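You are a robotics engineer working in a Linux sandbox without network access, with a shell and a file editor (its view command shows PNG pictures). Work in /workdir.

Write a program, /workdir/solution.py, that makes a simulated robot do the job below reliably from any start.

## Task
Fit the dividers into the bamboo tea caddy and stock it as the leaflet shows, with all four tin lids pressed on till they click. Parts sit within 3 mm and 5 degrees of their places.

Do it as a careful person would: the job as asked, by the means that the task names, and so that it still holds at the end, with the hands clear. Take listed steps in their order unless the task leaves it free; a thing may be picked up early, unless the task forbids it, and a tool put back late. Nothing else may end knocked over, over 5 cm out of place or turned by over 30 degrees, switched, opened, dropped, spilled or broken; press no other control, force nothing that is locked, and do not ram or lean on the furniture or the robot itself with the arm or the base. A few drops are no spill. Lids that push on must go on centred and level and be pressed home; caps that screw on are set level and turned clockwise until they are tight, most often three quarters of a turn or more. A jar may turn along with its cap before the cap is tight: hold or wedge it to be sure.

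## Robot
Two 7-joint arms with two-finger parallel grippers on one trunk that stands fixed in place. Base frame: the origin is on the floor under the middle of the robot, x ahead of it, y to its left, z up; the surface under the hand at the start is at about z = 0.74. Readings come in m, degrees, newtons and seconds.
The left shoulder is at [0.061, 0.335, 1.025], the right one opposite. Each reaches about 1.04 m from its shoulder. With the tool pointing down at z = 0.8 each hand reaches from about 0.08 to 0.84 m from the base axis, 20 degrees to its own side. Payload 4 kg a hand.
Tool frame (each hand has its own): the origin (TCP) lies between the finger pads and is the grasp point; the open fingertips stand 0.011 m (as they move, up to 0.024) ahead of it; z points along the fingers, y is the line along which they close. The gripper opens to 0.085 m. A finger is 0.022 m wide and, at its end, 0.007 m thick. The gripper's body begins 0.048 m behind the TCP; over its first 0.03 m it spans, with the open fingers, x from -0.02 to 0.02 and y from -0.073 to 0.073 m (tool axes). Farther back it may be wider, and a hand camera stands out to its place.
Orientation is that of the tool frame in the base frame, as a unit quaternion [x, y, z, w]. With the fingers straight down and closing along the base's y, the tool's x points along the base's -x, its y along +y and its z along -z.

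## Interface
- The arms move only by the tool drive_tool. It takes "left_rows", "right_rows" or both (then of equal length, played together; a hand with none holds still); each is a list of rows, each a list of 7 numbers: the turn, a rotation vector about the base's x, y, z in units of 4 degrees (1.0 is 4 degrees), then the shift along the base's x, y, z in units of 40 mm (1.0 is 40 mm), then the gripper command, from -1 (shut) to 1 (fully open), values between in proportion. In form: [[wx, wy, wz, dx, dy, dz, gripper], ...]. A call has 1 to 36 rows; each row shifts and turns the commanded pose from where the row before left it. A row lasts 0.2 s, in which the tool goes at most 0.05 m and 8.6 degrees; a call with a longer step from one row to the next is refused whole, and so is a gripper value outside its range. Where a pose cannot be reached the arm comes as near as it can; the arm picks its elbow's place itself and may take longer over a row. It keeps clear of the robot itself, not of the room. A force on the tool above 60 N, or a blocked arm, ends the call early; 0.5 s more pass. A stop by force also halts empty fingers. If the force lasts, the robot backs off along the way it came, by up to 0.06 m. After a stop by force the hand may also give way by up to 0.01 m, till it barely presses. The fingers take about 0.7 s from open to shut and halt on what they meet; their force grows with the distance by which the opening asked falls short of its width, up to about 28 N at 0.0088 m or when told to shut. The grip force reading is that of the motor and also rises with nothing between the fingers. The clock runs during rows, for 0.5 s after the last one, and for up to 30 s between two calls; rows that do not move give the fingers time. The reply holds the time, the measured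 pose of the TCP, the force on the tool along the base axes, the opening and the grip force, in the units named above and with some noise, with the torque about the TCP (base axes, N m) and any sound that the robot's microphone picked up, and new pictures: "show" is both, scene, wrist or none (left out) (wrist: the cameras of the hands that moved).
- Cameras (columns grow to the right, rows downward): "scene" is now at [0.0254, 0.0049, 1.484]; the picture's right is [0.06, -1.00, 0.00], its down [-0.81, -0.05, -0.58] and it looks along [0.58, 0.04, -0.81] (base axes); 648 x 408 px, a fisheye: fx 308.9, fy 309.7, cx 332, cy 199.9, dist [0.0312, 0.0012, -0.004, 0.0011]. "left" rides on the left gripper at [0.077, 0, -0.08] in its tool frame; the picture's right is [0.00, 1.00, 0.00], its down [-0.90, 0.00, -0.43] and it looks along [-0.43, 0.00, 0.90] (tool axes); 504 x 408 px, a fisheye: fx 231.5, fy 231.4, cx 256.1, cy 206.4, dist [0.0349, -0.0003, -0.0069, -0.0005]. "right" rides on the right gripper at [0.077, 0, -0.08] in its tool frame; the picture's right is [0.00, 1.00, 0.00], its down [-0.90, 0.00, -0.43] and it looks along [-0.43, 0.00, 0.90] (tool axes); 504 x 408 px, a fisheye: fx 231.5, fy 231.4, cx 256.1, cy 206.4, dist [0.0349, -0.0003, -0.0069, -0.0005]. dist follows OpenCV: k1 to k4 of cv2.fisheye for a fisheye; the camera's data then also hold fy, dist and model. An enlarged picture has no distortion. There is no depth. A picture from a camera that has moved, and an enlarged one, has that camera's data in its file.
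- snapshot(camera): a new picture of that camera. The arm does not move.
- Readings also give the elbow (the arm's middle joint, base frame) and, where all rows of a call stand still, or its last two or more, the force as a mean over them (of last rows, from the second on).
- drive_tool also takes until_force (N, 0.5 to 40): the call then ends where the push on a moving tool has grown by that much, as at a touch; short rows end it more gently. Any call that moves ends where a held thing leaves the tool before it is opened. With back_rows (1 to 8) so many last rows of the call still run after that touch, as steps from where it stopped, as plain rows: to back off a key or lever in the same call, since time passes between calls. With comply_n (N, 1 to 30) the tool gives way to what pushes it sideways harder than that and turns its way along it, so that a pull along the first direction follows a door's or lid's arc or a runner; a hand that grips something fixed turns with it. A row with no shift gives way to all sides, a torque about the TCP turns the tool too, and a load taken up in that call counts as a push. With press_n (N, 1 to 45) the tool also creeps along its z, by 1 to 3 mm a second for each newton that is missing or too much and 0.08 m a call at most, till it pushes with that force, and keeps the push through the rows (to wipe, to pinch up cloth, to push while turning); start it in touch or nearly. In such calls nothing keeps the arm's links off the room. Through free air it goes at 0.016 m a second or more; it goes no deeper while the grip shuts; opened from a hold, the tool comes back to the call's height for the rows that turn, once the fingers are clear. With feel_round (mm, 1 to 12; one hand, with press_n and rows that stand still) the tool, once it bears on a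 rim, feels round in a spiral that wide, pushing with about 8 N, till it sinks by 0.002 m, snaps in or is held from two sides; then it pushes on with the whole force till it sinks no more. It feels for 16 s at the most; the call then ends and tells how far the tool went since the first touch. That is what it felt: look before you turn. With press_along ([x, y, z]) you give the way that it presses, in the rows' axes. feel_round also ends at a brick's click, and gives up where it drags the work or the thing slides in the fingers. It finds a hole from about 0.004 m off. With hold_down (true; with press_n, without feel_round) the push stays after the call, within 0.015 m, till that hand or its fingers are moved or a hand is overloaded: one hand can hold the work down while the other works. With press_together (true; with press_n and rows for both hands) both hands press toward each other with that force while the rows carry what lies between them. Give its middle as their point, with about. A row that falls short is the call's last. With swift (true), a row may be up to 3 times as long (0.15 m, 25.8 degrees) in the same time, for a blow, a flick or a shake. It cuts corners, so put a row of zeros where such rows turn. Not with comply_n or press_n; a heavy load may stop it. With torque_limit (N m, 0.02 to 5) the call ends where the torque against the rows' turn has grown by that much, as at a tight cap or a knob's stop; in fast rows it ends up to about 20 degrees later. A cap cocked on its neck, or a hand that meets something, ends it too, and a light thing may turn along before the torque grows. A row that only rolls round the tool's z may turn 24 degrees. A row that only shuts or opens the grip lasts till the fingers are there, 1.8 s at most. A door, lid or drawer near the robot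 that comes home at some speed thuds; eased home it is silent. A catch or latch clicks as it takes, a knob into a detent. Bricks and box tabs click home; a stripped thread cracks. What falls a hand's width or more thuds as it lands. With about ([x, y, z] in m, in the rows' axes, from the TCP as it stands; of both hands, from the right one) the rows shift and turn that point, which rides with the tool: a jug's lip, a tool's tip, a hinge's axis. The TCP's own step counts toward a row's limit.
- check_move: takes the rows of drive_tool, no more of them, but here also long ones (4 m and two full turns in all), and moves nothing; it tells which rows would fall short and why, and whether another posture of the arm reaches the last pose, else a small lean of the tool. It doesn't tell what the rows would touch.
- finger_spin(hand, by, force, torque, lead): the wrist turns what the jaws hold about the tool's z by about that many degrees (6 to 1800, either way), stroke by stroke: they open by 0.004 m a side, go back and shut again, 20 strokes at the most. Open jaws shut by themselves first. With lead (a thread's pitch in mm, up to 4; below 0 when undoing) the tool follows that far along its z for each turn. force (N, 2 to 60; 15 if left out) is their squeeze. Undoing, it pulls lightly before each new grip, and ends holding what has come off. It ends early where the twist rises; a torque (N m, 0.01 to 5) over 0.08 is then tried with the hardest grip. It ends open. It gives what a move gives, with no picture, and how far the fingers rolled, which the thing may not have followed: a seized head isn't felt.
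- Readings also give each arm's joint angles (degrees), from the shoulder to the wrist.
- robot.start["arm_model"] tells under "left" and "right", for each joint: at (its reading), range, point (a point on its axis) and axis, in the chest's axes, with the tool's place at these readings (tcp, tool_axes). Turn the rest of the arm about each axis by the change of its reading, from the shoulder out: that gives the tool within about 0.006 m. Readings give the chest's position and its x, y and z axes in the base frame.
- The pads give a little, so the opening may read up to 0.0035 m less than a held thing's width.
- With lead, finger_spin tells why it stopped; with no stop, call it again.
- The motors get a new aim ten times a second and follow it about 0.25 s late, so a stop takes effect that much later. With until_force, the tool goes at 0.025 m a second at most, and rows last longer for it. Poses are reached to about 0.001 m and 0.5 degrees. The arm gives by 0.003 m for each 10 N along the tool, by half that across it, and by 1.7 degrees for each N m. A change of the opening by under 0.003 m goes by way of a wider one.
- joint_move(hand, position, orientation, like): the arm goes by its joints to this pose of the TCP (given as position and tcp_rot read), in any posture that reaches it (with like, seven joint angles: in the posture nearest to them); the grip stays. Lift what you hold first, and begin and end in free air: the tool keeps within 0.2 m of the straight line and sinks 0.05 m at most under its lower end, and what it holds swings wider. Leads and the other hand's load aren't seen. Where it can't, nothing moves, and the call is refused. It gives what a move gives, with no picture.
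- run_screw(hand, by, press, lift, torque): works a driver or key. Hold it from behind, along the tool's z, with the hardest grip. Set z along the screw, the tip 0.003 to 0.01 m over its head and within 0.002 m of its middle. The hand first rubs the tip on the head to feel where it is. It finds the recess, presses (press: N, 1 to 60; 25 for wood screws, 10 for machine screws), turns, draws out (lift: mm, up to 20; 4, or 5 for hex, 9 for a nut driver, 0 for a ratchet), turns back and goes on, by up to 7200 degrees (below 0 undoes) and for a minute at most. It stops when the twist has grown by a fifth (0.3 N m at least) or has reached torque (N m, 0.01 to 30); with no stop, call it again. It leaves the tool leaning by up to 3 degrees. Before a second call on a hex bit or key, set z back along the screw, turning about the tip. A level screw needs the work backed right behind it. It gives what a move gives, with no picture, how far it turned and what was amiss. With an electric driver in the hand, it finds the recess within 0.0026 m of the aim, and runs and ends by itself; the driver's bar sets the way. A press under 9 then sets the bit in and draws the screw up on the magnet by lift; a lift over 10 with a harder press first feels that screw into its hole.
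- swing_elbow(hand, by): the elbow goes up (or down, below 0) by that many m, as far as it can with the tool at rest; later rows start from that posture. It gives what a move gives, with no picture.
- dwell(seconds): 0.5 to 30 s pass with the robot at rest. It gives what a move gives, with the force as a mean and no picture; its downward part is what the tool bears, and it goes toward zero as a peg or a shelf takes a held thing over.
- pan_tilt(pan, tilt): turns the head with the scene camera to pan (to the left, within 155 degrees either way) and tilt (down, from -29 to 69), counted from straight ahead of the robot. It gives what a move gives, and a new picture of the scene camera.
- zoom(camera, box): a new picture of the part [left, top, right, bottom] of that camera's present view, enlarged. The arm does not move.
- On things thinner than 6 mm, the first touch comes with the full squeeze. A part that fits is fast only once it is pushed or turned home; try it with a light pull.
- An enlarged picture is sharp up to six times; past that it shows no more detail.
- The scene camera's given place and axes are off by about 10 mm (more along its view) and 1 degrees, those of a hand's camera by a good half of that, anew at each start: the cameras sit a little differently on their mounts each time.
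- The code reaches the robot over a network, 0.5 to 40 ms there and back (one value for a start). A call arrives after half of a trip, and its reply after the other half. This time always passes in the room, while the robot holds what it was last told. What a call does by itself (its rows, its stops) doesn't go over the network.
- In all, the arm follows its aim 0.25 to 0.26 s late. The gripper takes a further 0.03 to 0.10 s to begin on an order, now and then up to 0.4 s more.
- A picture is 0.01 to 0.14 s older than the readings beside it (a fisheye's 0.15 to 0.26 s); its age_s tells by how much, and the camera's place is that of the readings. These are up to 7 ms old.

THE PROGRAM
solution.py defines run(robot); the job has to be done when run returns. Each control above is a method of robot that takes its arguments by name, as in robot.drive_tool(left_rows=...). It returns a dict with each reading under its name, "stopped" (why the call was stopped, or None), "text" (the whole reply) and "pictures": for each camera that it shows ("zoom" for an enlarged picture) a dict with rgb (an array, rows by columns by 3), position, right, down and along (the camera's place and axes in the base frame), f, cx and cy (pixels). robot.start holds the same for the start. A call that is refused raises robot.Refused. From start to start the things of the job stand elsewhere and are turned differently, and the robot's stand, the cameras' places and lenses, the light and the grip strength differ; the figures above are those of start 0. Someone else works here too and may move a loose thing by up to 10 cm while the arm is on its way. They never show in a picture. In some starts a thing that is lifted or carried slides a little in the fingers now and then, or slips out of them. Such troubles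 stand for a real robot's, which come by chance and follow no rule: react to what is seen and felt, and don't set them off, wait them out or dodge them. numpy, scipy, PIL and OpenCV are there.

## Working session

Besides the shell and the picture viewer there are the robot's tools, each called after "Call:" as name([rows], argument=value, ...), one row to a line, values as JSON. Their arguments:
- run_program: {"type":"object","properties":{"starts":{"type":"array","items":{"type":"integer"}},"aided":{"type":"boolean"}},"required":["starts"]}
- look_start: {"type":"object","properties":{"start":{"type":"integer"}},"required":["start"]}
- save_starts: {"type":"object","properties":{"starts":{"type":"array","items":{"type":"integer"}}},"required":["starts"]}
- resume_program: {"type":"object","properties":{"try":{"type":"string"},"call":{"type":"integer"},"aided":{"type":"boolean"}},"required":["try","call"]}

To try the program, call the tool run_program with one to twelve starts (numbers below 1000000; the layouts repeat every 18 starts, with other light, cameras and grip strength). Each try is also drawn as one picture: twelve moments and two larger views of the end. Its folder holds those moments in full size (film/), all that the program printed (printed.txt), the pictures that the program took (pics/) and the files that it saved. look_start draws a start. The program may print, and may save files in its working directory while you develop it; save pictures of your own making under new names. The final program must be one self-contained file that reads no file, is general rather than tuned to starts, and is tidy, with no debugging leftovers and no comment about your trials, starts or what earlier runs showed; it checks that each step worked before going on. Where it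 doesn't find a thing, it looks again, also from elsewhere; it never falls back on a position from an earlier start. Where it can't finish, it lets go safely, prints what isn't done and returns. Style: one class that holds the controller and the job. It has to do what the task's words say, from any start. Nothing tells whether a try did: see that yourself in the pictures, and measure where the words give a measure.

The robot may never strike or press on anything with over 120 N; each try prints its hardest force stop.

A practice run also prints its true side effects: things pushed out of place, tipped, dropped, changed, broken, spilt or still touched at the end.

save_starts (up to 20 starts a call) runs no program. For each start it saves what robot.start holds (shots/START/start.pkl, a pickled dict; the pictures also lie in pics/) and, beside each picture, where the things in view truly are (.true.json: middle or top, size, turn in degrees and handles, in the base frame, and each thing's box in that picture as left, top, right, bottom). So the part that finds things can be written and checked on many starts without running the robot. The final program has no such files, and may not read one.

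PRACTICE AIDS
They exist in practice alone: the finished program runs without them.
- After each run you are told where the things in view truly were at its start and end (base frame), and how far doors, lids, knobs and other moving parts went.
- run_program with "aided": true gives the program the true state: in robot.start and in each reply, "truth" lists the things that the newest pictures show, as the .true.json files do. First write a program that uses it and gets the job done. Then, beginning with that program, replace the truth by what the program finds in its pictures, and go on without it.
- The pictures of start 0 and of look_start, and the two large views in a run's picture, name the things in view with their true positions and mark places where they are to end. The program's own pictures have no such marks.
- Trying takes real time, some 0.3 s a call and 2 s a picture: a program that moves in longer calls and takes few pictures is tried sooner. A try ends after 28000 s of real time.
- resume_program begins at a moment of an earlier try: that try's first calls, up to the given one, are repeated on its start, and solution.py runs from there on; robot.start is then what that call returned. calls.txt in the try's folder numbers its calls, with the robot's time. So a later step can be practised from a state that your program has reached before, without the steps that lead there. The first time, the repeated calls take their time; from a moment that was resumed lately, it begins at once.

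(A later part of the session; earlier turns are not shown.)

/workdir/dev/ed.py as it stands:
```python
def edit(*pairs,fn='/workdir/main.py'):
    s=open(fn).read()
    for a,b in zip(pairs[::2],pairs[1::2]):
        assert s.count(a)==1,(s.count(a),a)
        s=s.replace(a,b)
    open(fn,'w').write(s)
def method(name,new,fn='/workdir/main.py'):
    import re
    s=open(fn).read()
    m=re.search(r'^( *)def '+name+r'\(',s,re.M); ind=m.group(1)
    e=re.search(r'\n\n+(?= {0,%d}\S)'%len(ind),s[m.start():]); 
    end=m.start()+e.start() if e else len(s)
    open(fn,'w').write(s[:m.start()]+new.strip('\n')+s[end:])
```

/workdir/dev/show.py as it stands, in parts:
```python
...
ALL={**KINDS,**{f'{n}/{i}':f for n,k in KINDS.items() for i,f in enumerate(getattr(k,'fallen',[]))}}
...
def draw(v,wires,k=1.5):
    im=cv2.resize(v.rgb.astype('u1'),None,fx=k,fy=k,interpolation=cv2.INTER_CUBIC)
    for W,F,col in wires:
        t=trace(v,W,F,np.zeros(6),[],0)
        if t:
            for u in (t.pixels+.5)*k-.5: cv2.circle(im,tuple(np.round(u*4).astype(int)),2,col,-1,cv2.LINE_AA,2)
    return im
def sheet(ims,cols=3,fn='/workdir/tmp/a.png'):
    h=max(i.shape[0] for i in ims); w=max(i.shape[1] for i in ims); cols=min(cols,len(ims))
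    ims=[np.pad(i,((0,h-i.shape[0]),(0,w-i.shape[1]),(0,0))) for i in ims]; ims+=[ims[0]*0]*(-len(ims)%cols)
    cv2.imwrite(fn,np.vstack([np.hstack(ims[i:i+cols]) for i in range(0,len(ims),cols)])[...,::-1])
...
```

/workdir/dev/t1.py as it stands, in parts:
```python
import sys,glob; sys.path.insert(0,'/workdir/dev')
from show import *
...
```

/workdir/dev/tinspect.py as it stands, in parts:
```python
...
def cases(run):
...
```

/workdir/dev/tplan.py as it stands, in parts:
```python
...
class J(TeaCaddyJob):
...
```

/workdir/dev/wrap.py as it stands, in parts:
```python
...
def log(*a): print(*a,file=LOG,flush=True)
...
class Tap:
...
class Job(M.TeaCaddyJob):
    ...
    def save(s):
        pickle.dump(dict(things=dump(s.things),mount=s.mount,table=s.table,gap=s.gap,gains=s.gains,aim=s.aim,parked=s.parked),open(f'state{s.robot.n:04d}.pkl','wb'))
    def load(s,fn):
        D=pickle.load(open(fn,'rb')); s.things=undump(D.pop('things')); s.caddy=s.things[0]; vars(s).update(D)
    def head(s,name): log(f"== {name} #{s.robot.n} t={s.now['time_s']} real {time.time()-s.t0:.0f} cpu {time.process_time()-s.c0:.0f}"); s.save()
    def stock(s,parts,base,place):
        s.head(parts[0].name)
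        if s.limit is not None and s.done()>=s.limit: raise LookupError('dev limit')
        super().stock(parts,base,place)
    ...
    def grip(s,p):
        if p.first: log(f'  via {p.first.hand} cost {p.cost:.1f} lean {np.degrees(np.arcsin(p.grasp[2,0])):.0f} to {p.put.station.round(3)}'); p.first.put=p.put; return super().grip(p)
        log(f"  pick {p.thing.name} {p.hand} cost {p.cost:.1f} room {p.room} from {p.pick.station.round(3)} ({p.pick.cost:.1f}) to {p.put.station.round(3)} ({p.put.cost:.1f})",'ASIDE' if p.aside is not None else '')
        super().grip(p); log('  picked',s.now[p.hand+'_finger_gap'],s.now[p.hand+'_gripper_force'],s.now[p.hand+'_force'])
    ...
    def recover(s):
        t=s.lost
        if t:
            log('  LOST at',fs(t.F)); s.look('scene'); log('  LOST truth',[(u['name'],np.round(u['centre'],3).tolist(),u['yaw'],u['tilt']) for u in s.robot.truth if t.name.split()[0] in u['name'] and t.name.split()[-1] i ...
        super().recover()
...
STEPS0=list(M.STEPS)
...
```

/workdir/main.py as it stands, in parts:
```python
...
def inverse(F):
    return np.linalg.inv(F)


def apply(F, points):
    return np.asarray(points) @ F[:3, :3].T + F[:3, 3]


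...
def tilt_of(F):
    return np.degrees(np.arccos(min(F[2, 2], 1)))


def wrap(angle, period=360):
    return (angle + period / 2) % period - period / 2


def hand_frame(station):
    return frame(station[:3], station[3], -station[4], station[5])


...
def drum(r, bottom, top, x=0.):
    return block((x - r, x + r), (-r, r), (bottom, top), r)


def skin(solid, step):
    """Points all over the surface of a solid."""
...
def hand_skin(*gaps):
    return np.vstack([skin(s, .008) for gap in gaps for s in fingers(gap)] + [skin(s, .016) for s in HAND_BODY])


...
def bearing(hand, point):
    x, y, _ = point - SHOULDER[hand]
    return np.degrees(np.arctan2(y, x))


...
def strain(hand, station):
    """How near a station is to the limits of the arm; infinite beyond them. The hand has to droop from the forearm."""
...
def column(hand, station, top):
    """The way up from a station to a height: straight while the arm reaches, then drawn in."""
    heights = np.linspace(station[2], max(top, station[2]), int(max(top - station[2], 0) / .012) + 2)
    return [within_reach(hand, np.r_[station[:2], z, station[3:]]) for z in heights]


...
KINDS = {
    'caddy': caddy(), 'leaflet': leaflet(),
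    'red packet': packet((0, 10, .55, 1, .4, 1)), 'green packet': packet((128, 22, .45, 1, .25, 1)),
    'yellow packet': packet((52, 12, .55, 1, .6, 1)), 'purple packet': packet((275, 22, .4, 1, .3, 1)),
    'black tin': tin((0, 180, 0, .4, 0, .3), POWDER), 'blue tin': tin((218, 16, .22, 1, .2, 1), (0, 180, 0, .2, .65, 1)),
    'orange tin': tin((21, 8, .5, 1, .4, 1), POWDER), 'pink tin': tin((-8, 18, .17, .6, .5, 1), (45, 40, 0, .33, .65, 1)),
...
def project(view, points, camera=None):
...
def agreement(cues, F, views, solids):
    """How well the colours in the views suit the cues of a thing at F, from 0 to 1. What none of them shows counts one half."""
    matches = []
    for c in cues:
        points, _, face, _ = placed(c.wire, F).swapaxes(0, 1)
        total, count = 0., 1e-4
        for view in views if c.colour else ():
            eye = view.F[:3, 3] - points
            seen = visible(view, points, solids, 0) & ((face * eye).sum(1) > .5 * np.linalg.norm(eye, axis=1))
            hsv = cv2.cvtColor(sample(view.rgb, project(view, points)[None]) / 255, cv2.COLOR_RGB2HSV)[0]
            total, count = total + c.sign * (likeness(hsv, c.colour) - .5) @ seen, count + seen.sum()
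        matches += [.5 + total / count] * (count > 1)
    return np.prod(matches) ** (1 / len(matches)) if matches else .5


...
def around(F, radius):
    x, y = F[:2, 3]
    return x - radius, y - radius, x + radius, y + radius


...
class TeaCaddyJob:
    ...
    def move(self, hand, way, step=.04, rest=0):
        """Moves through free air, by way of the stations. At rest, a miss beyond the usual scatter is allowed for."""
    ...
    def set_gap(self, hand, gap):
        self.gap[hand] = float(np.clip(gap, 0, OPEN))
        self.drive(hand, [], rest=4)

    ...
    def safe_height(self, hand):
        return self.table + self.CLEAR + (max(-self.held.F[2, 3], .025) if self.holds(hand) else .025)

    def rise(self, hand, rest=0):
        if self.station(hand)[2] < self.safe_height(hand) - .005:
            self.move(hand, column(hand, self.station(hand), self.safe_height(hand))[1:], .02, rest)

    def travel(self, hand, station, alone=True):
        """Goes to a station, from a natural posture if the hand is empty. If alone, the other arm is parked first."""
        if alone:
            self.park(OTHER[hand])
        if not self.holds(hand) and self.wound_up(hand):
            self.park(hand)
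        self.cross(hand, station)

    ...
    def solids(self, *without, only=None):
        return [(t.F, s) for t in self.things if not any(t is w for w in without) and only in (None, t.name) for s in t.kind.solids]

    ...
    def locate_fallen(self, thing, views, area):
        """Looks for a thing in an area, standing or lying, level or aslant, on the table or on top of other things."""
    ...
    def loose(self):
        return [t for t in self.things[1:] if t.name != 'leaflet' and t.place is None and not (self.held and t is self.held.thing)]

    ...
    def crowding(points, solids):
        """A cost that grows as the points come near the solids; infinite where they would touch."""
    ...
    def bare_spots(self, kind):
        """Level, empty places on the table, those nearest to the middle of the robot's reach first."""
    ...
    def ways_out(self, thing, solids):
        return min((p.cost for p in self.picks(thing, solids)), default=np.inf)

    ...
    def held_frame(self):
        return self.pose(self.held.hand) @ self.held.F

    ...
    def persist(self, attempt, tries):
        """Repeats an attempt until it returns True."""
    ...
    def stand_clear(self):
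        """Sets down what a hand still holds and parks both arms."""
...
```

```bash
cd /workdir && cat > dev/drop.py <<'E'
"""development only: tips parts over, to practise the recovery"""
from wrap import *
TIP={'tin':(20,-45,0),'packet':(10,-35,0),'pot':(20,-35,0),'lid':(40,-75,0),'divider':(0,0,35)}
class Drop(Job):
    def tip(s,t):
        gl,lean,roll=TIP[t.kind.family]; s.head('drop '+t.name)
        plans=s.plans(t,s.solids(t))
        p=min(plans,key=lambda p:p.cost+abs(np.degrees(np.arcsin(p.grasp[2,0]))-gl)/2); p.put=p.pick; h=p.hand
        lean+=np.degrees(np.arcsin(p.grasp[2,0]))-gl
        spots=[t.F[:3,3]]
        if t.kind.family=='divider': spots=[F[:3,3] for F in s.bare_spots(M.NS(solids=[M.drum(.03,0,.01)]))]; s.rng.shuffle(spots)
        hold=M.inverse(p.grasp); sk=M.apply(hold,np.vstack([M.skin(x,.008) for x in t.kind.solids])); P=np.vstack([sk,M.hand_skin(t.kind.width+.025)]); S=s.solids(t); opts=[]
        for q in spots[:8]:
          for turn in range(-140,141,20):
            st=np.r_[q[:2],1.,M.bearing(h,q)+turn,lean,roll*s.rng.choice([-1,1])]; F=M.hand_frame(st); st[:2]+=q[:2]-M.apply(F,sk).mean(0)[:2]
            st[2]+=s.table+.02-M.apply(F,P)[:,2].min()
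            for up in np.arange(0,.15,.02):
                u=st+up*M.LIFT
                if s.crowding(M.apply(M.hand_frame(u),P),S)<1:
                    opts.append((M.strain(h,u)+M.strain(h,u+.1*M.LIFT)+up*30+s.rng.random(),u)); break
        c,st=min(opts,key=lambda o:o[0]); log('  drop cost',c,st.round(2))
        if c==np.inf: return
        s.grip(p); s.travel(h,M.column(h,st,s.safe_height(h))[-1]); s.move(h,[st],.02,2); t.F=s.held_frame(); s.held=None
        s.set_gap(h,t.kind.width+.025); s.rise(h); s.lost=t; s.head('dropped '+t.name); s.recover()
    def run(s):
        s.rng=np.random.default_rng(len(s.jobs[0])); s.persist(s.survey,3)
        if s.state: s.recover()
        for name in s.jobs:
            try:
                t=min([t for t in s.loose() if t.name==name],key=lambda t:s.ways_out(t,s.solids(t)))
                if t.kind is t.kind.upright: s.persist(lambda:(t.kind is t.kind.upright and s.tip(t)) or True,3)
                _,b,place=next(x for x in STEPS0 if x[0]==name and not any(u.goal is x[2] for u in s.things) and (x[1]=='caddy' or any(u.name==x[1] and u.kind is M.KINDS[x[1]] and u.place is not None for u in s.things)))
                s.stock([t],next(u for u in s.things if u.name==b),place)
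            except Exception: log(traceback.format_exc()); s.lost=None; s.stand_clear()
        s.stand_clear(); s.head('end')
def go(robot,sets,state=None):
    j=Drop(Tap(robot)); j.t0=time.time(); j.c0=time.process_time(); j.limit=None; j.state=state
    import os; j.jobs=sets[int(os.getcwd().split('start')[-1])]
    try:
        if state: j.load(state)
        j.run()
    except Exception: log(traceback.format_exc())
E
python3 - <<'E'
import sys; sys.path.insert(0,'/workdir/dev')
from ed import *
edit("aim=s.aim,parked=s.parked)","aim=s.aim,parked=s.parked,lost=s.lost and [t is s.lost for t in s.things].index(True))",
"vars(s).update(D)","vars(s).update(D); s.lost=s.lost and s.things[s.lost]",fn='/workdir/dev/wrap.py')
E
cat > solution.py <<'E'
import sys; sys.path.insert(0,'/workdir/dev')
import drop
def run(robot): drop.go(robot,{
 5:['short divider','black tin','lid'],
 9:['long divider','blue tin','stirrer pot'],
 11:['pink tin','lid','yellow packet'],
 16:['red packet','stirrer pot','orange tin']})
E
```

```text
(no output)
```

Call:
run_program(starts=[5,9,11,16], aided=true)

```text
start 5: the program ran to its end; ended at 350 s after 131 calls; force stops 0; side effects: tea whitener lid on the floor; picture: runs/021_start5/film.png
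truly, at the start (base frame, m): bamboo tea caddy middle [0.531, -0.005, 0.762], turned -2.0 degrees; long divider middle [0.518, 0.451, 0.766], turned 1.0 degrees; short divider middle [0.519, 0.413, 0.766], turned -89.0 degrees; short divider middle [0.52, 0.375, 0.766], turned -89.0 degrees; short divider middle [0.521, 0.337, 0.766], turned -89.0 degrees; black coffee tin middle [0.385, -0.137, 0.771], turned -16.0 degrees; blue sugar tin middle [0.676, -0.148, 0.771], turned -6.0 degrees; orange cocoa tin middle [0.573, -0.139, 0.771], turned 76.0 degrees; pink whitener tin middle [0.409, -0.388, 0.775], turned 40.0 degrees; red tea packet middle [0.509, -0.354, 0.801], turned -9.0 degrees; green tea packet middle [0.749, -0.306, 0.797], turned -139.0 degrees; yellow tea packet middle [0.599, 0.269, 0.801], turned -160.0 degrees; purple tea packet middle [0.621, -0.266, 0.801], turned 85.0 degrees; stirrer pot middle [0.797, 0.312, 0.789], turned -165.0 degrees; tin lid middle [0.604, -0.489, 0.752], turned 72.0 degrees; tin lid middle [0.408, -0.237, 0.755], turned -90.0 degrees
truly, at the end (base frame, m): bamboo tea caddy middle [0.531, -0.005, 0.762], turned -2.0 degrees; long divider middle [0.518, 0.451, 0.766], turned 1.0 degrees; short divider middle [0.519, 0.413, 0.766], turned -89.0 degrees; short divider middle [0.52, 0.375, 0.766], turned -89.0 degrees; short divider middle [0.571, 0.151, 0.742], turned 47.0 degrees; black coffee tin middle [0.44, -0.155, 0.768], turned 134.0 degrees; blue sugar tin middle [0.676, -0.148, 0.771], turned -6.0 degrees; orange cocoa tin middle [0.573, -0.139, 0.771], turned 76.0 degrees; pink whitener tin middle [0.409, -0.388, 0.775], turned 40.0 degrees; red tea packet middle [0.509, -0.354, 0.801], turned -9.0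 degrees; green tea packet middle [0.749, -0.306, 0.797], turned -139.0 degrees; yellow tea packet middle [0.599, 0.269, 0.801], turned -160.0 degrees; purple tea packet middle [0.621, -0.266, 0.801], turned 85.0 degrees; stirrer pot middle [0.797, 0.312, 0.789], turned -165.0 degrees; tin lid middle [0.604, -0.489, 0.752], turned 72.0 degrees; tin lid middle [0.408, -0.237, 0.755], turned -90.0 degrees

start 9: the program ran to its end; ended at 317 s after 124 calls; force stops 0; side effects: none; picture: runs/021_start9/film.png
truly, at the start (base frame, m): bamboo tea caddy middle [0.47, 0.048, 0.762], turned 167.0 degrees; long divider middle [0.475, 0.438, 0.766], turned 0.0 degrees; short divider middle [0.475, 0.4, 0.766], turned -90.0 degrees; short divider middle [0.475, 0.362, 0.766], turned -90.0 degrees; short divider middle [0.475, 0.324, 0.766], turned -90.0 degrees; black coffee tin middle [0.4, -0.529, 0.771], turned 40.0 degrees; blue sugar tin middle [0.487, -0.127, 0.771], turned -17.0 degrees; orange cocoa tin middle [0.447, -0.279, 0.775], turned -86.0 degrees; pink whitener tin middle [0.311, -0.152, 0.771], turned -53.0 degrees; red tea packet middle [0.423, -0.392, 0.801], turned 92.0 degrees; green tea packet middle [0.76, -0.349, 0.797], turned -62.0 degrees; yellow tea packet middle [0.593, 0.257, 0.801], turned -90.0 degrees; purple tea packet middle [0.591, -0.526, 0.797], turned 179.0 degrees; stirrer pot middle [0.794, 0.359, 0.789], turned -85.0 degrees; tin lid middle [0.346, -0.318, 0.756], turned -177.0 degrees; tin lid middle [0.358, -0.237, 0.755], turned -90.0 degrees
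truly, at the end (base frame, m): bamboo tea caddy middle [0.47, 0.048, 0.762], turned 167.0 degrees; long divider middle [0.715, 0.487, 0.742], turned -7.0 degrees; short divider middle [0.475, 0.4, 0.766], turned -90.0 degrees; short divider middle [0.475, 0.362, 0.766], turned -90.0 degrees; short divider middle [0.475, 0.324, 0.766], turned -90.0 degrees; black coffee tin middle [0.4, -0.529, 0.771], turned 40.0 degrees; blue sugar tin middle [0.461, -0.141, 0.769], turned -59.0 degrees; orange cocoa tin middle [0.447, -0.279, 0.775], turned -86.0 degrees; pink whitener tin middle [0.311, -0.152, 0.771], turned -53.0 degrees; red tea packet middle [0.423, -0.392, 0.801], turned 92.0 degrees; green tea packet middle [0.76, -0.349, 0.797], turned -62.0 degrees; yellow tea packet middle [0.593, 0.257, 0.801], turned -90.0 degrees; purple tea packet middle [0.591, -0.526, 0.797], turned 179.0 degrees; stirrer pot middle [0.707, 0.283, 0.76], turned 54.0 degrees; tin lid middle [0.346, -0.318, 0.756], turned -177.0 degrees; tin lid middle [0.358, -0.237, 0.755], turned -90.0 degrees

start 11: the program ran to its end; ended at 328 s after 129 calls; force stops 0; side effects: none; picture: runs/021_start11/film.png
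truly, at the start (base frame, m): bamboo tea caddy middle [0.502, -0.001, 0.762], turned -91.0 degrees; long divider middle [0.446, 0.446, 0.766], turned 0.0 degrees; short divider middle [0.446, 0.408, 0.766], turned -90.0 degrees; short divider middle [0.445, 0.37, 0.766], turned -90.0 degrees; short divider middle [0.445, 0.332, 0.766], turned -90.0 degrees; black coffee tin middle [0.769, -0.36, 0.771], turned 77.0 degrees; blue sugar tin middle [0.343, -0.061, 0.771], turned -46.0 degrees; orange cocoa tin middle [0.437, -0.281, 0.775], turned -113.0 degrees; pink whitener tin middle [0.674, -0.527, 0.771], turned -47.0 degrees; red tea packet middle [0.43, -0.396, 0.801], turned -7.0 degrees; green tea packet middle [0.515, -0.387, 0.801], turned 161.0 degrees; yellow tea packet middle [0.326, 0.363, 0.801], turned -105.0 degrees; purple tea packet middle [0.557, -0.238, 0.801], turned 50.0 degrees; stirrer pot middle [0.625, 0.145, 0.789], turned 83.0 degrees; tin lid middle [0.347, -0.313, 0.755], turned 102.0 degrees; tin lid middle [0.358, -0.237, 0.755], turned -90.0 degrees
truly, at the end (base frame, m): bamboo tea caddy middle [0.502, -0.001, 0.762], turned -91.0 degrees; long divider middle [0.446, 0.446, 0.766], turned 0.0 degrees; short divider middle [0.446, 0.408, 0.766], turned -90.0 degrees; short divider middle [0.445, 0.37, 0.766], turned -90.0 degrees; short divider middle [0.446, 0.329, 0.766], turned -90.0 degrees; black coffee tin middle [0.769, -0.36, 0.771], turned 77.0 degrees; blue sugar tin middle [0.343, -0.062, 0.771], turned -46.0 degrees; orange cocoa tin middle [0.437, -0.281, 0.775], turned -113.0 degrees; pink whitener tin middle [0.65, -0.551, 0.769], turned 135.0 degrees; red tea packet middle [0.43, -0.396, 0.801], turned -7.0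 degrees; green tea packet middle [0.515, -0.387, 0.801], turned 161.0 degrees; yellow tea packet middle [0.318, 0.3, 0.777], turned -134.0 degrees; purple tea packet middle [0.557, -0.238, 0.801], turned 50.0 degrees; stirrer pot middle [0.625, 0.145, 0.789], turned 83.0 degrees; tin lid middle [0.347, -0.313, 0.755], turned 102.0 degrees; tin lid middle [0.358, -0.237, 0.755], turned -90.0 degrees

start 16: the program ran to its end; ended at 154 s after 69 calls; force stops 0; side effects: none; picture: runs/021_start16/film.png
truly, at the start (base frame, m): bamboo tea caddy middle [0.59, -0.038, 0.762], turned -93.0 degrees; long divider middle [0.575, 0.388, 0.766], turned 0.0 degrees; short divider middle [0.575, 0.35, 0.766], turned -90.0 degrees; short divider middle [0.575, 0.312, 0.766], turned -90.0 degrees; short divider middle [0.575, 0.274, 0.766], turned -90.0 degrees; black coffee tin middle [0.488, -0.541, 0.771], turned 8.0 degrees; blue sugar tin middle [0.598, -0.462, 0.775], turned 90.0 degrees; orange cocoa tin middle [0.592, -0.379, 0.775], turned 66.0 degrees; pink whitener tin middle [0.726, -0.557, 0.771], turned -160.0 degrees; red tea packet middle [0.807, -0.416, 0.797], turned 166.0 degrees; green tea packet middle [0.688, -0.392, 0.801], turned -180.0 degrees; yellow tea packet middle [0.648, 0.217, 0.801], turned -157.0 degrees; purple tea packet middle [0.68, -0.283, 0.801], turned -90.0 degrees; stirrer pot middle [0.701, 0.444, 0.789], turned 15.0 degrees; tin lid middle [0.551, -0.284, 0.755], turned -165.0 degrees; tin lid middle [0.448, -0.18, 0.752], turned 97.0 degrees
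truly, at the end (base frame, m): bamboo tea caddy middle [0.59, -0.038, 0.762], turned -93.0 degrees; long divider middle [0.575, 0.388, 0.766], turned 0.0 degrees; short divider middle [0.575, 0.35, 0.766], turned -90.0 degrees; short divider middle [0.575, 0.312, 0.766], turned -90.0 degrees; short divider middle [0.575, 0.274, 0.766], turned -90.0 degrees; black coffee tin middle [0.488, -0.541, 0.771], turned 8.0 degrees; blue sugar tin middle [0.598, -0.462, 0.775], turned 90.0 degrees; orange cocoa tin middle [0.592, -0.379, 0.775], turned 66.0 degrees; pink whitener tin middle [0.726, -0.557, 0.771], turned -160.0 degrees; red tea packet middle [0.807, -0.416, 0.797], turned 166.0 degrees; green tea packet middle [0.688, -0.392, 0.801], turned -180.0 degrees; yellow tea packet middle [0.648, 0.217, 0.801], turned -157.0 degrees; purple tea packet middle [0.68, -0.283, 0.801], turned -90.0 degrees; stirrer pot middle [0.701, 0.444, 0.789], turned 15.0 degrees; tin lid middle [0.551, -0.284, 0.755], turned -165.0 degrees; tin lid middle [0.448, -0.18, 0.752], turned 97.0 degrees
```

```bash
cd /workdir && for d in runs/021_start*; do echo "#### $d"; grep -E "^==|!!|LOST|FOUND|Error|drop cost|via|meeting|closed|reach|main.py\", line.*in (seek|loc|agree|hand|meet|off|search|evid|from_ab)" $d/dev.txt | cut -c1-230 | head -40; done
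```

```text
#### runs/021_start11
== drop pink tin #48 t=106.5 real 207 cpu 76
  drop cost 0.6812010968934195 [   0.65   -0.55    0.82 -137.83  -45.      0.  ]
    closed {'right': ([0.4, -0.6, 0.8], 0.0569, [-30, 48, -21, 86, 29, 29, -20])}
== dropped pink tin #59 t=162.5 real 233 cpu 76
  LOST at [689.4 -505.8 784.4 | -137.8 64.7 0.2]
  LOST truth [('pink whitener tin', [0.65, -0.551, 0.769], 135.0, 90)]
  File "/workdir/main.py", line 892, in seek
  File "/workdir/main.py", line 876, in locate_fallen
  File "/workdir/main.py", line 529, in agreement
TypeError: can't multiply sequence by non-int of type 'numpy.bool'
== drop lid #71 t=184.8 real 249 cpu 77
  drop cost 1.1355989540804665 [  0.34   0.08   0.84  74.03 -75.     0.  ]
    closed {'left': ([-0.7, 0.2, 3.1], 0.018, [-14, 58, -44, 116, -6, 27, 109])}
== dropped lid #83 t=217.5 real 270 cpu 78
  LOST at [335.0 40.2 839.4 | -105.8 65.2 -179.6]
  LOST truth [('tin lid', [0.347, -0.313, 0.755], 102.0, 0), ('tin lid', [0.358, -0.237, 0.755], -90.0, 0)]
  File "/workdir/main.py", line 892, in seek
  File "/workdir/main.py", line 876, in locate_fallen
  File "/workdir/main.py", line 529, in agreement
TypeError: can't multiply sequence by non-int of type 'numpy.bool'
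== drop yellow packet #98 t=251.6 real 289 cpu 78
  drop cost 0.7850266910357182 [  0.35   0.34   0.86 -51.06 -35.     0.  ]
    closed {'right': ([-0.4, -0.5, 0.0], 0.0557, [57, 71, -54, 34, 51, 77, -10])}
== dropped yellow packet #110 t=282.1 real 308 cpu 79
  LOST at [302.2 398.1 778.7 | -50.9 44.9 0.2]
  LOST truth [('yellow tea packet', [0.318, 0.3, 0.777], -134.0, 93)]
  File "/workdir/main.py", line 892, in seek
  File "/workdir/main.py", line 876, in locate_fallen
  File "/workdir/main.py", line 529, in agreement
TypeError: can't multiply sequence by non-int of type 'numpy.bool'
== end #129 t=327.6 real 332 cpu 79
#### runs/021_start16
  File "/workdir/main.py", line 888, in seek
  File "/workdir/main.py", line 876, in locate_fallen
  File "/workdir/main.py", line 529, in agreement
TypeError: can't multiply sequence by non-int of type 'numpy.bool'
#### runs/021_start5
== drop short divider #48 t=105.8 real 203 cpu 77
  drop cost 0.001664795934292455 [  0.54   0.16   0.8  -39.17   0.    35.  ]
    closed {'left': ([0.1, 0.3, -0.1], 0.0049, [-13, 40, -18, 107, 20, 36, -18])}
== dropped short divider #60 t=160.4 real 229 cpu 77
  LOST at [579.9 161.6 761.3 | -39.3 -0.0 35.1]
  LOST truth [('short divider', [0.519, 0.413, 0.766], -89.0, 0), ('short divider', [0.52, 0.375, 0.766], -89.0, 0), ('short divider', [0.571, 0.151, 0.742], 47.0, 90)]
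  File "/workdir/main.py", line 892, in seek
  File "/workdir/main.py", line 876, in locate_fallen
  File "/workdir/main.py", line 529, in agreement
TypeError: can't multiply sequence by non-int of type 'numpy.bool'
== drop black tin #74 t=201.9 real 253 cpu 79
  drop cost 0.30362108654976455 [  0.41  -0.12   0.82  44.62 -45.     0.  ]
    closed {'left': ([-0.2, 0.7, 1.9], 0.0555, [36, 43, -27, 102, 44, 23, -32])}
== dropped black tin #85 t=230.1 real 275 cpu 80
  LOST at [363.1 -158.8 783.7 | 44.7 64.6 -0.0]
  LOST truth [('black coffee tin', [0.44, -0.155, 0.768], 134.0, 89)]
  File "/workdir/main.py", line 892, in seek
  File "/workdir/main.py", line 876, in locate_fallen
  File "/workdir/main.py", line 529, in agreement
TypeError: can't multiply sequence by non-int of type 'numpy.bool'
== drop lid #101 t=274.5 real 299 cpu 80
  drop cost 1.8147027916261105 [  0.38   0.15   0.87 -40.3  -75.     0.  ]
    closed {'right': ([-0.3, 0.6, 2.1], 0.0176, [9, 70, -56, 92, 24, 30, 65])}
== dropped lid #113 t=305.3 real 317 cpu 81
  LOST at [348.6 175.5 879.7 | 139.5 64.9 179.7]
  LOST truth [('tin lid', [0.408, -0.237, 0.755], -90.0, 0), ('tin lid', [0.444, 0.136, 0.752], 136.0, 0)]
  File "/workdir/main.py", line 892, in seek
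  File "/workdir/main.py", line 876, in locate_fallen
  File "/workdir/main.py", line 529, in agreement
TypeError: can't multiply sequence by non-int of type 'numpy.bool'
== end #131 t=349.8 real 338 cpu 81
#### runs/021_start9
== drop long divider #48 t=106.5 real 192 cpu 77
  drop cost 0.12143369465994312 [ 0.71  0.46  0.8  -7.45  0.   35.  ]
    closed {'left': ([-0.1, -0.6, 0.4], 0.0049, [-25, 38, -15, 109, 16, 35, 0])}
== dropped long divider #60 t=160.2 real 219 cpu 78
  LOST at [718.6 488.2 761.2 | -7.5 0.1 34.9]
  LOST truth [('long divider', [0.714, 0.463, 0.749], -11.0, 72)]
  File "/workdir/main.py", line 892, in seek
  File "/workdir/main.py", line 876, in locate_fallen
  File "/workdir/main.py", line 529, in agreement
TypeError: can't multiply sequence by non-int of type 'numpy.bool'
== drop blue tin #72 t=185.9 real 237 cpu 81
  drop cost 0.4699686792989959 [   0.46   -0.14    0.82 -146.92  -45.      0.  ]
    closed {'left': ([-0.3, -0.7, 0.9], 0.057, [31, 48, -27, 90, 43, 31, -36])}
== dropped blue tin #83 t=214.1 real 256 cpu 82
  LOST at [510.2 -111.1 784.3 | -147.0 65.0 0.1]
  LOST truth [('blue sugar tin', [0.461, -0.141, 0.769], -59.0, 90)]
  File "/workdir/main.py", line 892, in seek
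  File "/workdir/main.py", line 876, in locate_fallen
  File "/workdir/main.py", line 529, in agreement
TypeError: can't multiply sequence by non-int of type 'numpy.bool'
== drop stirrer pot #100 t=261.2 real 283 cpu 82
  drop cost 0.5660786521903967 [  0.79   0.37   0.82 122.26 -35.     0.  ]
    closed {'left': ([0.4, 0.9, -0.6], 0.04, [-6, 57, -7, 64, 7, 39, -2])}
== dropped stirrer pot #111 t=289.6 real 299 cpu 82
  LOST at [815.2 326.2 776.2 | 122.1 55.1 -0.1]
  LOST truth [('stirrer pot', [0.707, 0.283, 0.76], 54.0, 90)]
  File "/workdir/main.py", line 892, in seek
  File "/workdir/main.py", line 876, in locate_fallen
  File "/workdir/main.py", line 529, in agreement
TypeError: can't multiply sequence by non-int of type 'numpy.bool'
== end #124 t=317.4 real 315 cpu 83
```

```bash
cd /workdir && python3 - <<'E'
import sys; sys.path.insert(0,'/workdir/dev')
from ed import *
edit("        matches += [.5 + total / count] * (count > 1)\n","        if count > 1:\n            matches.append(.5 + total / count)\n")
E
for d in runs/021_start*; do echo $d; grep -E "^== dropped|look #" $d/dev.txt | awk '/dropped/{printf "\n%s: ",$0;n=0;next}{if(n<6)printf "%s ",$2;n++}'; echo; done; grep -v "^ *fit" runs/021_start16/dev.txt | head -40 | cut -c1-200
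```

```text
runs/021_start11
#50 #52 
== dropped pink tin #59 t=162.5 real 233 cpu 76: #60 #62 #64 #66 #68 #70 
== dropped lid #83 t=217.5 real 270 cpu 78: #84 #87 #89 #91 #93 #95 
== dropped yellow packet #110 t=282.1 real 308 cpu 79: #111 #117 #119 #121 #123 #128 
runs/021_start16

runs/021_start5
#49 #51 #53 
== dropped short divider #60 t=160.4 real 229 cpu 77: #61 #63 #66 #69 #71 #73 
== dropped black tin #85 t=230.1 real 275 cpu 80: #86 #89 #91 #93 #98 #100 
== dropped lid #113 t=305.3 real 317 cpu 81: #114 #117 #119 #121 #126 #128 
runs/021_start9
#49 #51 #53 
== dropped long divider #60 t=160.2 real 219 cpu 78: #61 #63 #65 #67 #69 #71 
== dropped blue tin #83 t=214.1 real 256 cpu 82: #84 #88 #90 #92 #97 #99 
== dropped stirrer pot #111 t=289.6 real 299 cpu 82: #112 #115 #117 #119 #121 #123 
      search caddy 0.83 [580.0 -8.0 740.0 | 86.2 0.0 0.0] []
calib left [-0.3 -0.1 -4.0 | -0.3 -0.5 -0.4] [591.8 -8.7 738.9 | -93.0 0.0 0.0]
calib right [3.4 3.3 -3.6 | -1.2 0.4 0.1] [592.2 -9.2 739.8 | -92.2 0.0 0.0]
calib scene [3.9 -5.0 -18.5 | -1.6 -0.5 0.2] [592.2 -9.2 739.8 | -92.2 0.0 0.0]
      search leaflet 0.87 [796.0 -100.0 739.8 | 8.0 0.0 0.0] []
      search red packet 0.87 [808.0 -416.0 741.8 | 77.5 0.0 0.0] [0.53, 0.52, 0.52, 0.51]
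Traceback (most recent call last):
  File "/workdir/dev/drop.py", line 41, in go
    j.run()
    ~~~~~^^
  File "/workdir/dev/drop.py", line 26, in run
    s.rng=np.random.default_rng(len(s.jobs[0])); s.persist(s.survey,3)
                                                 ~~~~~~~~~^^^^^^^^^^^^
  File "/workdir/main.py", line 1365, in persist
    if attempt():
       ~~~~~~~^^
  File "/workdir/dev/wrap.py", line 56, in survey
    super().survey()
    ~~~~~~~~~~~~~~^^
  File "/workdir/main.py", line 852, in survey
    self.seek(thing)
    ~~~~~~~~~^^^^^^^
  File "/workdir/main.py", line 888, in seek
    if not self.locate_fallen(thing, views, self.TABLE_AREA):
           ~~~~~~~~~~~~~~~~~~^^^^^^^^^^^^^^^^^^^^^^^^^^^^^^^
  File "/workdir/dev/wrap.py", line 85, in locate_fallen
    try: r=super().locate_fallen(t,views,area)
           ~~~~~~~~~~~~~~~~~~~~~^^^^^^^^^^^^^^
  File "/workdir/main.py", line 876, in locate_fallen
    merit = result.quality * agreement(kind.cues + kind.marks, F, views, others) * min(result.count / 150, 1)
                             ~~~~~~~~~^^^^^^^^^^^^^^^^^^^^^^^^^^^^^^^^^^^^^^^^^^
  File "/workdir/main.py", line 529, in agreement
    matches += [.5 + total / count] * (count > 1)
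               ~~~~~~~~~~~~~~~~~~~~~^~~~~~~~~~~~~
TypeError: can't multiply sequence by non-int of type 'numpy.bool'
```

```bash
cd /workdir && grep -A3 "search red" runs/021_start16/dev.txt | head -5; cat dev/tsurvey.py; cat > dev/tfall.py <<'E'
from show import *
import main as M, time, re, glob
from tplan import J
CASES=[('021_start11','pink tin',[62,64,66,68,70]),('021_start11','lid',[87,89,91,93,95]),('021_start11','yellow packet',[117,119,121,123,128]),
('021_start5','short divider',[63,66,69,71,73]),('021_start5','black tin',[89,91,93,98,100]),('021_start5','lid',[117,119,121,126,128]),
('021_start9','long divider',[63,65,67,69,71]),('021_start9','blue tin',[88,90,92,97,99]),('021_start9','stirrer pot',[115,117,119,121,123]),
('020_start117','orange tin',[89,91,93,95]),('020_start117','purple packet',[111,113,115,117]),('020_start117','lid',[66,68,70,72]),('020_start119','pink tin',[66,68,70,72]),('020_start119','lid',[90,92,94,96])]
exec(open('/workdir/dev/cases.py').read())
def case(i):
    run,name,ns=CASES[i]; L=[load(run,n) for n in ns]; V=[v for v,_ in L]; D=L[0][1]
    j=J(NS(start={})); j.things=D.things; j.table=D.table; j.caddy=j.things[0]
    mid=np.mean([v.F[:2,3] for v in V],0)
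    t=max([t for t in j.things if t.name==name],key=lambda t:tilt_of(t.F)-np.linalg.norm(t.F[:2,3]-mid))
    T=[u for _,d in L for u in d.truth if name.split()[0] in u['name'] and name.split()[-1] in u['name']]
    u=min(T,key=lambda u:np.linalg.norm(u['centre'][:2]-t.F[:2,3])) if T else None
    return j,t,V,u
def kn(k): return next(n for n,x in ALL.items() if x is k)
def fs(F):
    e=Rotation.from_matrix(F[:3,:3]).as_euler('ZYX',degrees=True); return f"[{F[0,3]*1e3:.0f} {F[1,3]*1e3:.0f} {F[2,3]*1e3:.0f} | {e[0]:.0f} {e[1]:.0f} {e[2]:.0f}]"
if __name__=='__main__':
    ims=[]; _fit=M.fit; _ag=M.agreement; rec=[]; last={}
    def fit(w,F,*a,**k): r=_fit(w,F,*a,**k); last.update(r=r,w=w); return r
    def ag(c,F,*a): x=_ag(c,F,*a); r=last['r']; rec.append((r.quality*x*min(r.count/150,1),r.quality,x,r.count,next(n for n,k in ALL.items() if k.wire is last['w']),F)); return x
    M.fit=fit; M.agreement=ag
    for i in map(int,sys.argv[1].split(',')) if len(sys.argv)>1 else range(len(CASES)):
        j,t,V,u=case(i); rec.clear(); t0=time.time(); F0=t.F
        ok=j.locate_fallen(t,V,around(t.F,.35))
        mid=apply(t.F@getattr(t.kind,'rest',np.eye(4)),[0,0,t.kind.upright.height/2])
        print(i,CASES[i][:2],ok,kn(t.kind),fs(t.F),'err',u and (((mid-u['centre'])*1e3).round(0),u['yaw'],u['tilt']),f'{time.time()-t0:.0f}s {len(rec)}')
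        shown=[]
        for m,q,a,n,k,F in sorted(rec,key=lambda r:-r[0]):
            if all(k!=k2 or np.linalg.norm((F-G)[:3,3])>.006 or (F[:3,0]@G[:3,0]<.9 and ALL[k].turn==360) for k2,G in shown) and len(shown)<3: shown.append((k,F)); print(f'      {m:.2f} q{q:.2f} a{a:.2f} n{n} {k} {fs(F)}')
        c=t.F[:3,3] if ok or u is None else np.array(u['centre'])
        for v in V[:5:2]:
            im=draw(v,[(t.kind.wire,t.F,(0,255,255))] if ok else [],2); p=np.clip((project(v,c)*2).astype(int),150,[858,666]); ims.append(im[p[1]-150:p[1]+150,p[0]-150:p[0]+150])
    sheet(ims,6)
E
echo "" > dev/cases.py; cd dev && python3 tfall.py
```

```text
      search red packet 0.87 [808.0 -416.0 741.8 | 77.5 0.0 0.0] [0.53, 0.52, 0.52, 0.51]
      fit red packet q=0.33 n=635 d=[1.2 -0.8 -1.1 | -1.7 0.0 0.0]
Traceback (most recent call last):
  File "/workdir/dev/drop.py", line 41, in go
"""re-runs the part search of survey on the saved views of a run; prints score, quality and true error of every candidate"""
import sys,glob,pickle,time; sys.path.insert(0,'/workdir/dev')
from show import *
import main as M
def survey_views(run):
    st=sorted(glob.glob(f'/workdir/runs/{run}/state*.pkl'))[0]; n0=int(st[-8:-4]); S=pickle.load(open(st,'rb'))
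    V=[load(run,int(f[-8:-4])) for f in sorted(glob.glob(f'/workdir/runs/{run}/view*.pkl')) if int(f[-8:-4])<=n0]
    views=[v for v,D in V if v.camera!='scene']
    G={c:gains_for([v for v in views if v.camera==c][:4]) for c in SHOULDER}; print(run,{c:g.round(2) for c,g in G.items()})
    for v in views: develop(v,G[v.camera]).F=v.given@S['mount'][v.camera]
    return views,S,[u for v,D in V for u in D.truth]
if __name__=='__main__':
  for run in sys.argv[1:]:
    views,S,T=survey_views(run)
    j=TeaCaddyJob(NS(start={})); j.table=S['table']; j.things=[new_thing(t[0],t[1]) for t in S['things'] if t[0] in('caddy','leaflet')]
    for name in sorted([s[0] for s in STEPS],key=list(KINDS).index):
        t=new_thing(name); k=t.kind; o=j.solids(); out=[]
        for p in search(k,views,j.TABLE_AREA,j.table+.002,o,.003 if k.family=='divider' else .002,count=5):
            if p.score>.53:
                r=fit(k.wire,p.F,views,[2,2,2,0,0,2*bool(k.turn)],o)
                e=min([np.linalg.norm(u['centre'][:2]-r.F[:2,3]) for u in T if name.split()[0] in u['name'] and name.split()[-1] in u['name']],default=9)
                out.append((p.score*r.quality,r.F,f"{p.score:.2f}*{r.quality:.2f}{'' if e<.006 else 'X'}"))
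        t.F=max(out,key=lambda o:o[0])[1]; j.things.append(t)
        print(run[4:],name,*[o[2] for o in sorted(out,key=lambda o:-o[0])],end=' | ' ) if len(out)>1 or out[0][0]<.4 else None
    print()
0 ('021_start11', 'pink tin') True pink tin/0 [649 -551 739 | -135 -0 -0] err (array([-1.,  0., -2.]), 135.0, 90) 13s 36
      0.64 q0.67 a0.96 n506 pink tin/0 [649 -551 739 | -135 -0 -0]
      0.64 q0.66 a0.96 n506 pink tin/0 [649 -551 739 | 45 0 0]
      0.49 q0.77 a1.00 n94 pink tin/0 [512 -381 767 | -120 -1 0]
1 ('021_start11', 'lid') True lid [459 -274 739 | -0 -2 3] err (array([101., -38.,  -4.]), -90.0, 0) 6s 24
      0.47 q0.66 a1.00 n107 lid [459 -274 739 | -0 -2 3]
      0.46 q0.59 a0.99 n116 lid [346 -297 757 | -0 3 -5]
      0.39 q0.50 a0.96 n123 lid [352 -267 783 | 0 1 1]
2 ('021_start11', 'yellow packet') True yellow packet/0 [316 300 749 | -44 3 -0] err (array([-1., -0., -1.]), -134.0, 93) 14s 36
      0.73 q0.73 a0.99 n698 yellow packet/0 [316 300 749 | -44 3 -0]
      0.31 q0.73 a0.42 n698 yellow packet/0 [316 300 749 | 136 -3 0]
      0.25 q0.49 a0.52 n715 yellow packet/0 [326 290 749 | -44 3 -0]
3 ('021_start5', 'short divider') True short divider/0 [571 150 738 | 136 -1 1] err (array([ 0., -1., -1.]), 47.0, 90) 18s 36
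      0.71 q0.88 a0.82 n632 short divider/0 [571 150 738 | 136 -1 1]
      0.38 q0.55 a0.69 n155 short divider [522 406 744 | -0 -1 -8]
      0.33 q0.43 a0.76 n369 short divider [519 390 814 | 2 2 8]
4 ('021_start5', 'black tin') True black tin/0 [441 -155 736 | 43 -1 -0] err (array([ 0., -1., -3.]), 134.0, 89) 12s 36
      0.50 q0.63 a0.80 n502 black tin/0 [441 -155 736 | 43 -1 -0]
      0.50 q0.63 a0.80 n502 black tin/0 [441 -155 736 | -137 1 0]
      0.50 q0.50 a1.00 n183 black tin/0 [613 -269 738 | 85 5 -0]
5 ('021_start5', 'lid') False lid [349 176 880 | 139 65 180] err (array([-87.,  33., 123.]), 136.0, 0) 4s 24
      0.25 q0.49 a0.50 n193 lid [667 4 770 | 1 19 7]
      0.23 q0.96 a0.50 n71 lid/0 [443 135 723 | -88 7 -0]
      0.20 q0.78 a0.73 n53 lid/0 [507 -125 793 | 88 -3 -1]
6 ('021_start9', 'long divider') False long divider [719 488 761 | -7 0 35] err (array([ 3., 13., 30.]), -11.0, 72) 31s 36
      0.24 q0.79 a0.31 n1096 long divider/0 [714 462 745 | 169 0 18]
      0.24 q0.48 a0.50 n806 long divider [530 148 754 | 172 4 -18]
      0.22 q0.33 a0.68 n724 long divider [547 177 785 | 164 -3 4]
7 ('021_start9', 'blue tin') True blue tin/0 [460 -140 737 | 30 0 0] err (array([-1.,  1., -3.]), -59.0, 90) 13s 36
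      0.64 q0.69 a0.93 n506 blue tin/0 [460 -140 737 | 30 0 0]
      0.64 q0.69 a0.93 n506 blue tin/0 [460 -140 737 | -150 -0 -0]
      0.32 q0.38 a1.00 n124 blue tin/0 [404 186 782 | -180 1 0]
8 ('021_start9', 'stirrer pot') True stirrer pot/0 [647 13 742 | 80 6 -1] err (array([ -56., -243.,   -0.]), 54.0, 90) 11s 24
      0.34 q0.34 a0.98 n201 stirrer pot/0 [647 13 742 | 80 6 -1]
      0.32 q0.32 a1.00 n244 stirrer pot/0 [589 81 788 | -14 -1 -0]
      0.32 q0.32 a1.00 n352 stirrer pot/0 [656 96 776 | -108 5 -0]
9 ('020_start117', 'orange tin') True orange tin/0 [391 578 739 | -64 -2 0] err (array([-1.,  1., -1.]), 27.0, 90) 12s 36
      0.49 q0.56 a0.88 n306 orange tin/0 [391 578 739 | -64 -2 0]
      0.49 q0.56 a0.88 n305 orange tin/0 [391 578 739 | 116 2 0]
      0.32 q0.53 a1.00 n92 orange tin/0 [592 257 748 | 1 -0 0]
10 ('020_start117', 'purple packet') True purple packet/0 [503 -235 749 | 87 -4 0] err (array([-1.,  1., -0.]), -90.0, 86) 12s 36
      0.74 q0.74 a1.00 n490 purple packet/0 [503 -235 749 | 87 -4 0]
      0.33 q0.74 a0.45 n490 purple packet/0 [503 -235 749 | -93 4 -0]
      0.11 q0.33 a0.35 n275 purple packet [452 -212 807 | 84 4 4]
11 ('020_start117', 'lid') True lid [570 560 740 | 0 2 2] err (array([213., 797.,  -3.]), -90.0, 0) 4s 24
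      0.60 q0.62 a0.97 n231 lid [570 560 740 | 0 2 2]
      0.11 q0.24 a0.89 n79 lid/0 [388 370 809 | 157 -7 -0]
      0.08 q0.50 a0.59 n39 lid [608 240 742 | 0 -3 -3]
12 ('020_start119', 'pink tin') True pink tin [359 -486 741 | -0 1 -0] err (array([1., 2., 1.]), -142.0, 0) 13s 36
      0.56 q0.56 a0.99 n435 pink tin [359 -486 741 | -0 1 -0]
      0.29 q0.38 a1.00 n114 pink tin/0 [517 -384 735 | -109 -2 -0]
      0.21 q0.67 a0.98 n47 pink tin/0 [433 -359 742 | 179 -1 0]
13 ('020_start119', 'lid') True lid [664 261 740 | 0 1 3] err (array([306., 498.,  -4.]), -90.0, 0) 5s 24
      0.71 q0.71 a1.00 n216 lid [664 261 740 | 0 1 3]
      0.19 q0.38 a0.50 n186 lid/0 [665 263 725 | -138 8 -0]
      0.17 q0.69 a0.55 n66 lid/0 [448 468 827 | -89 2 0]
```

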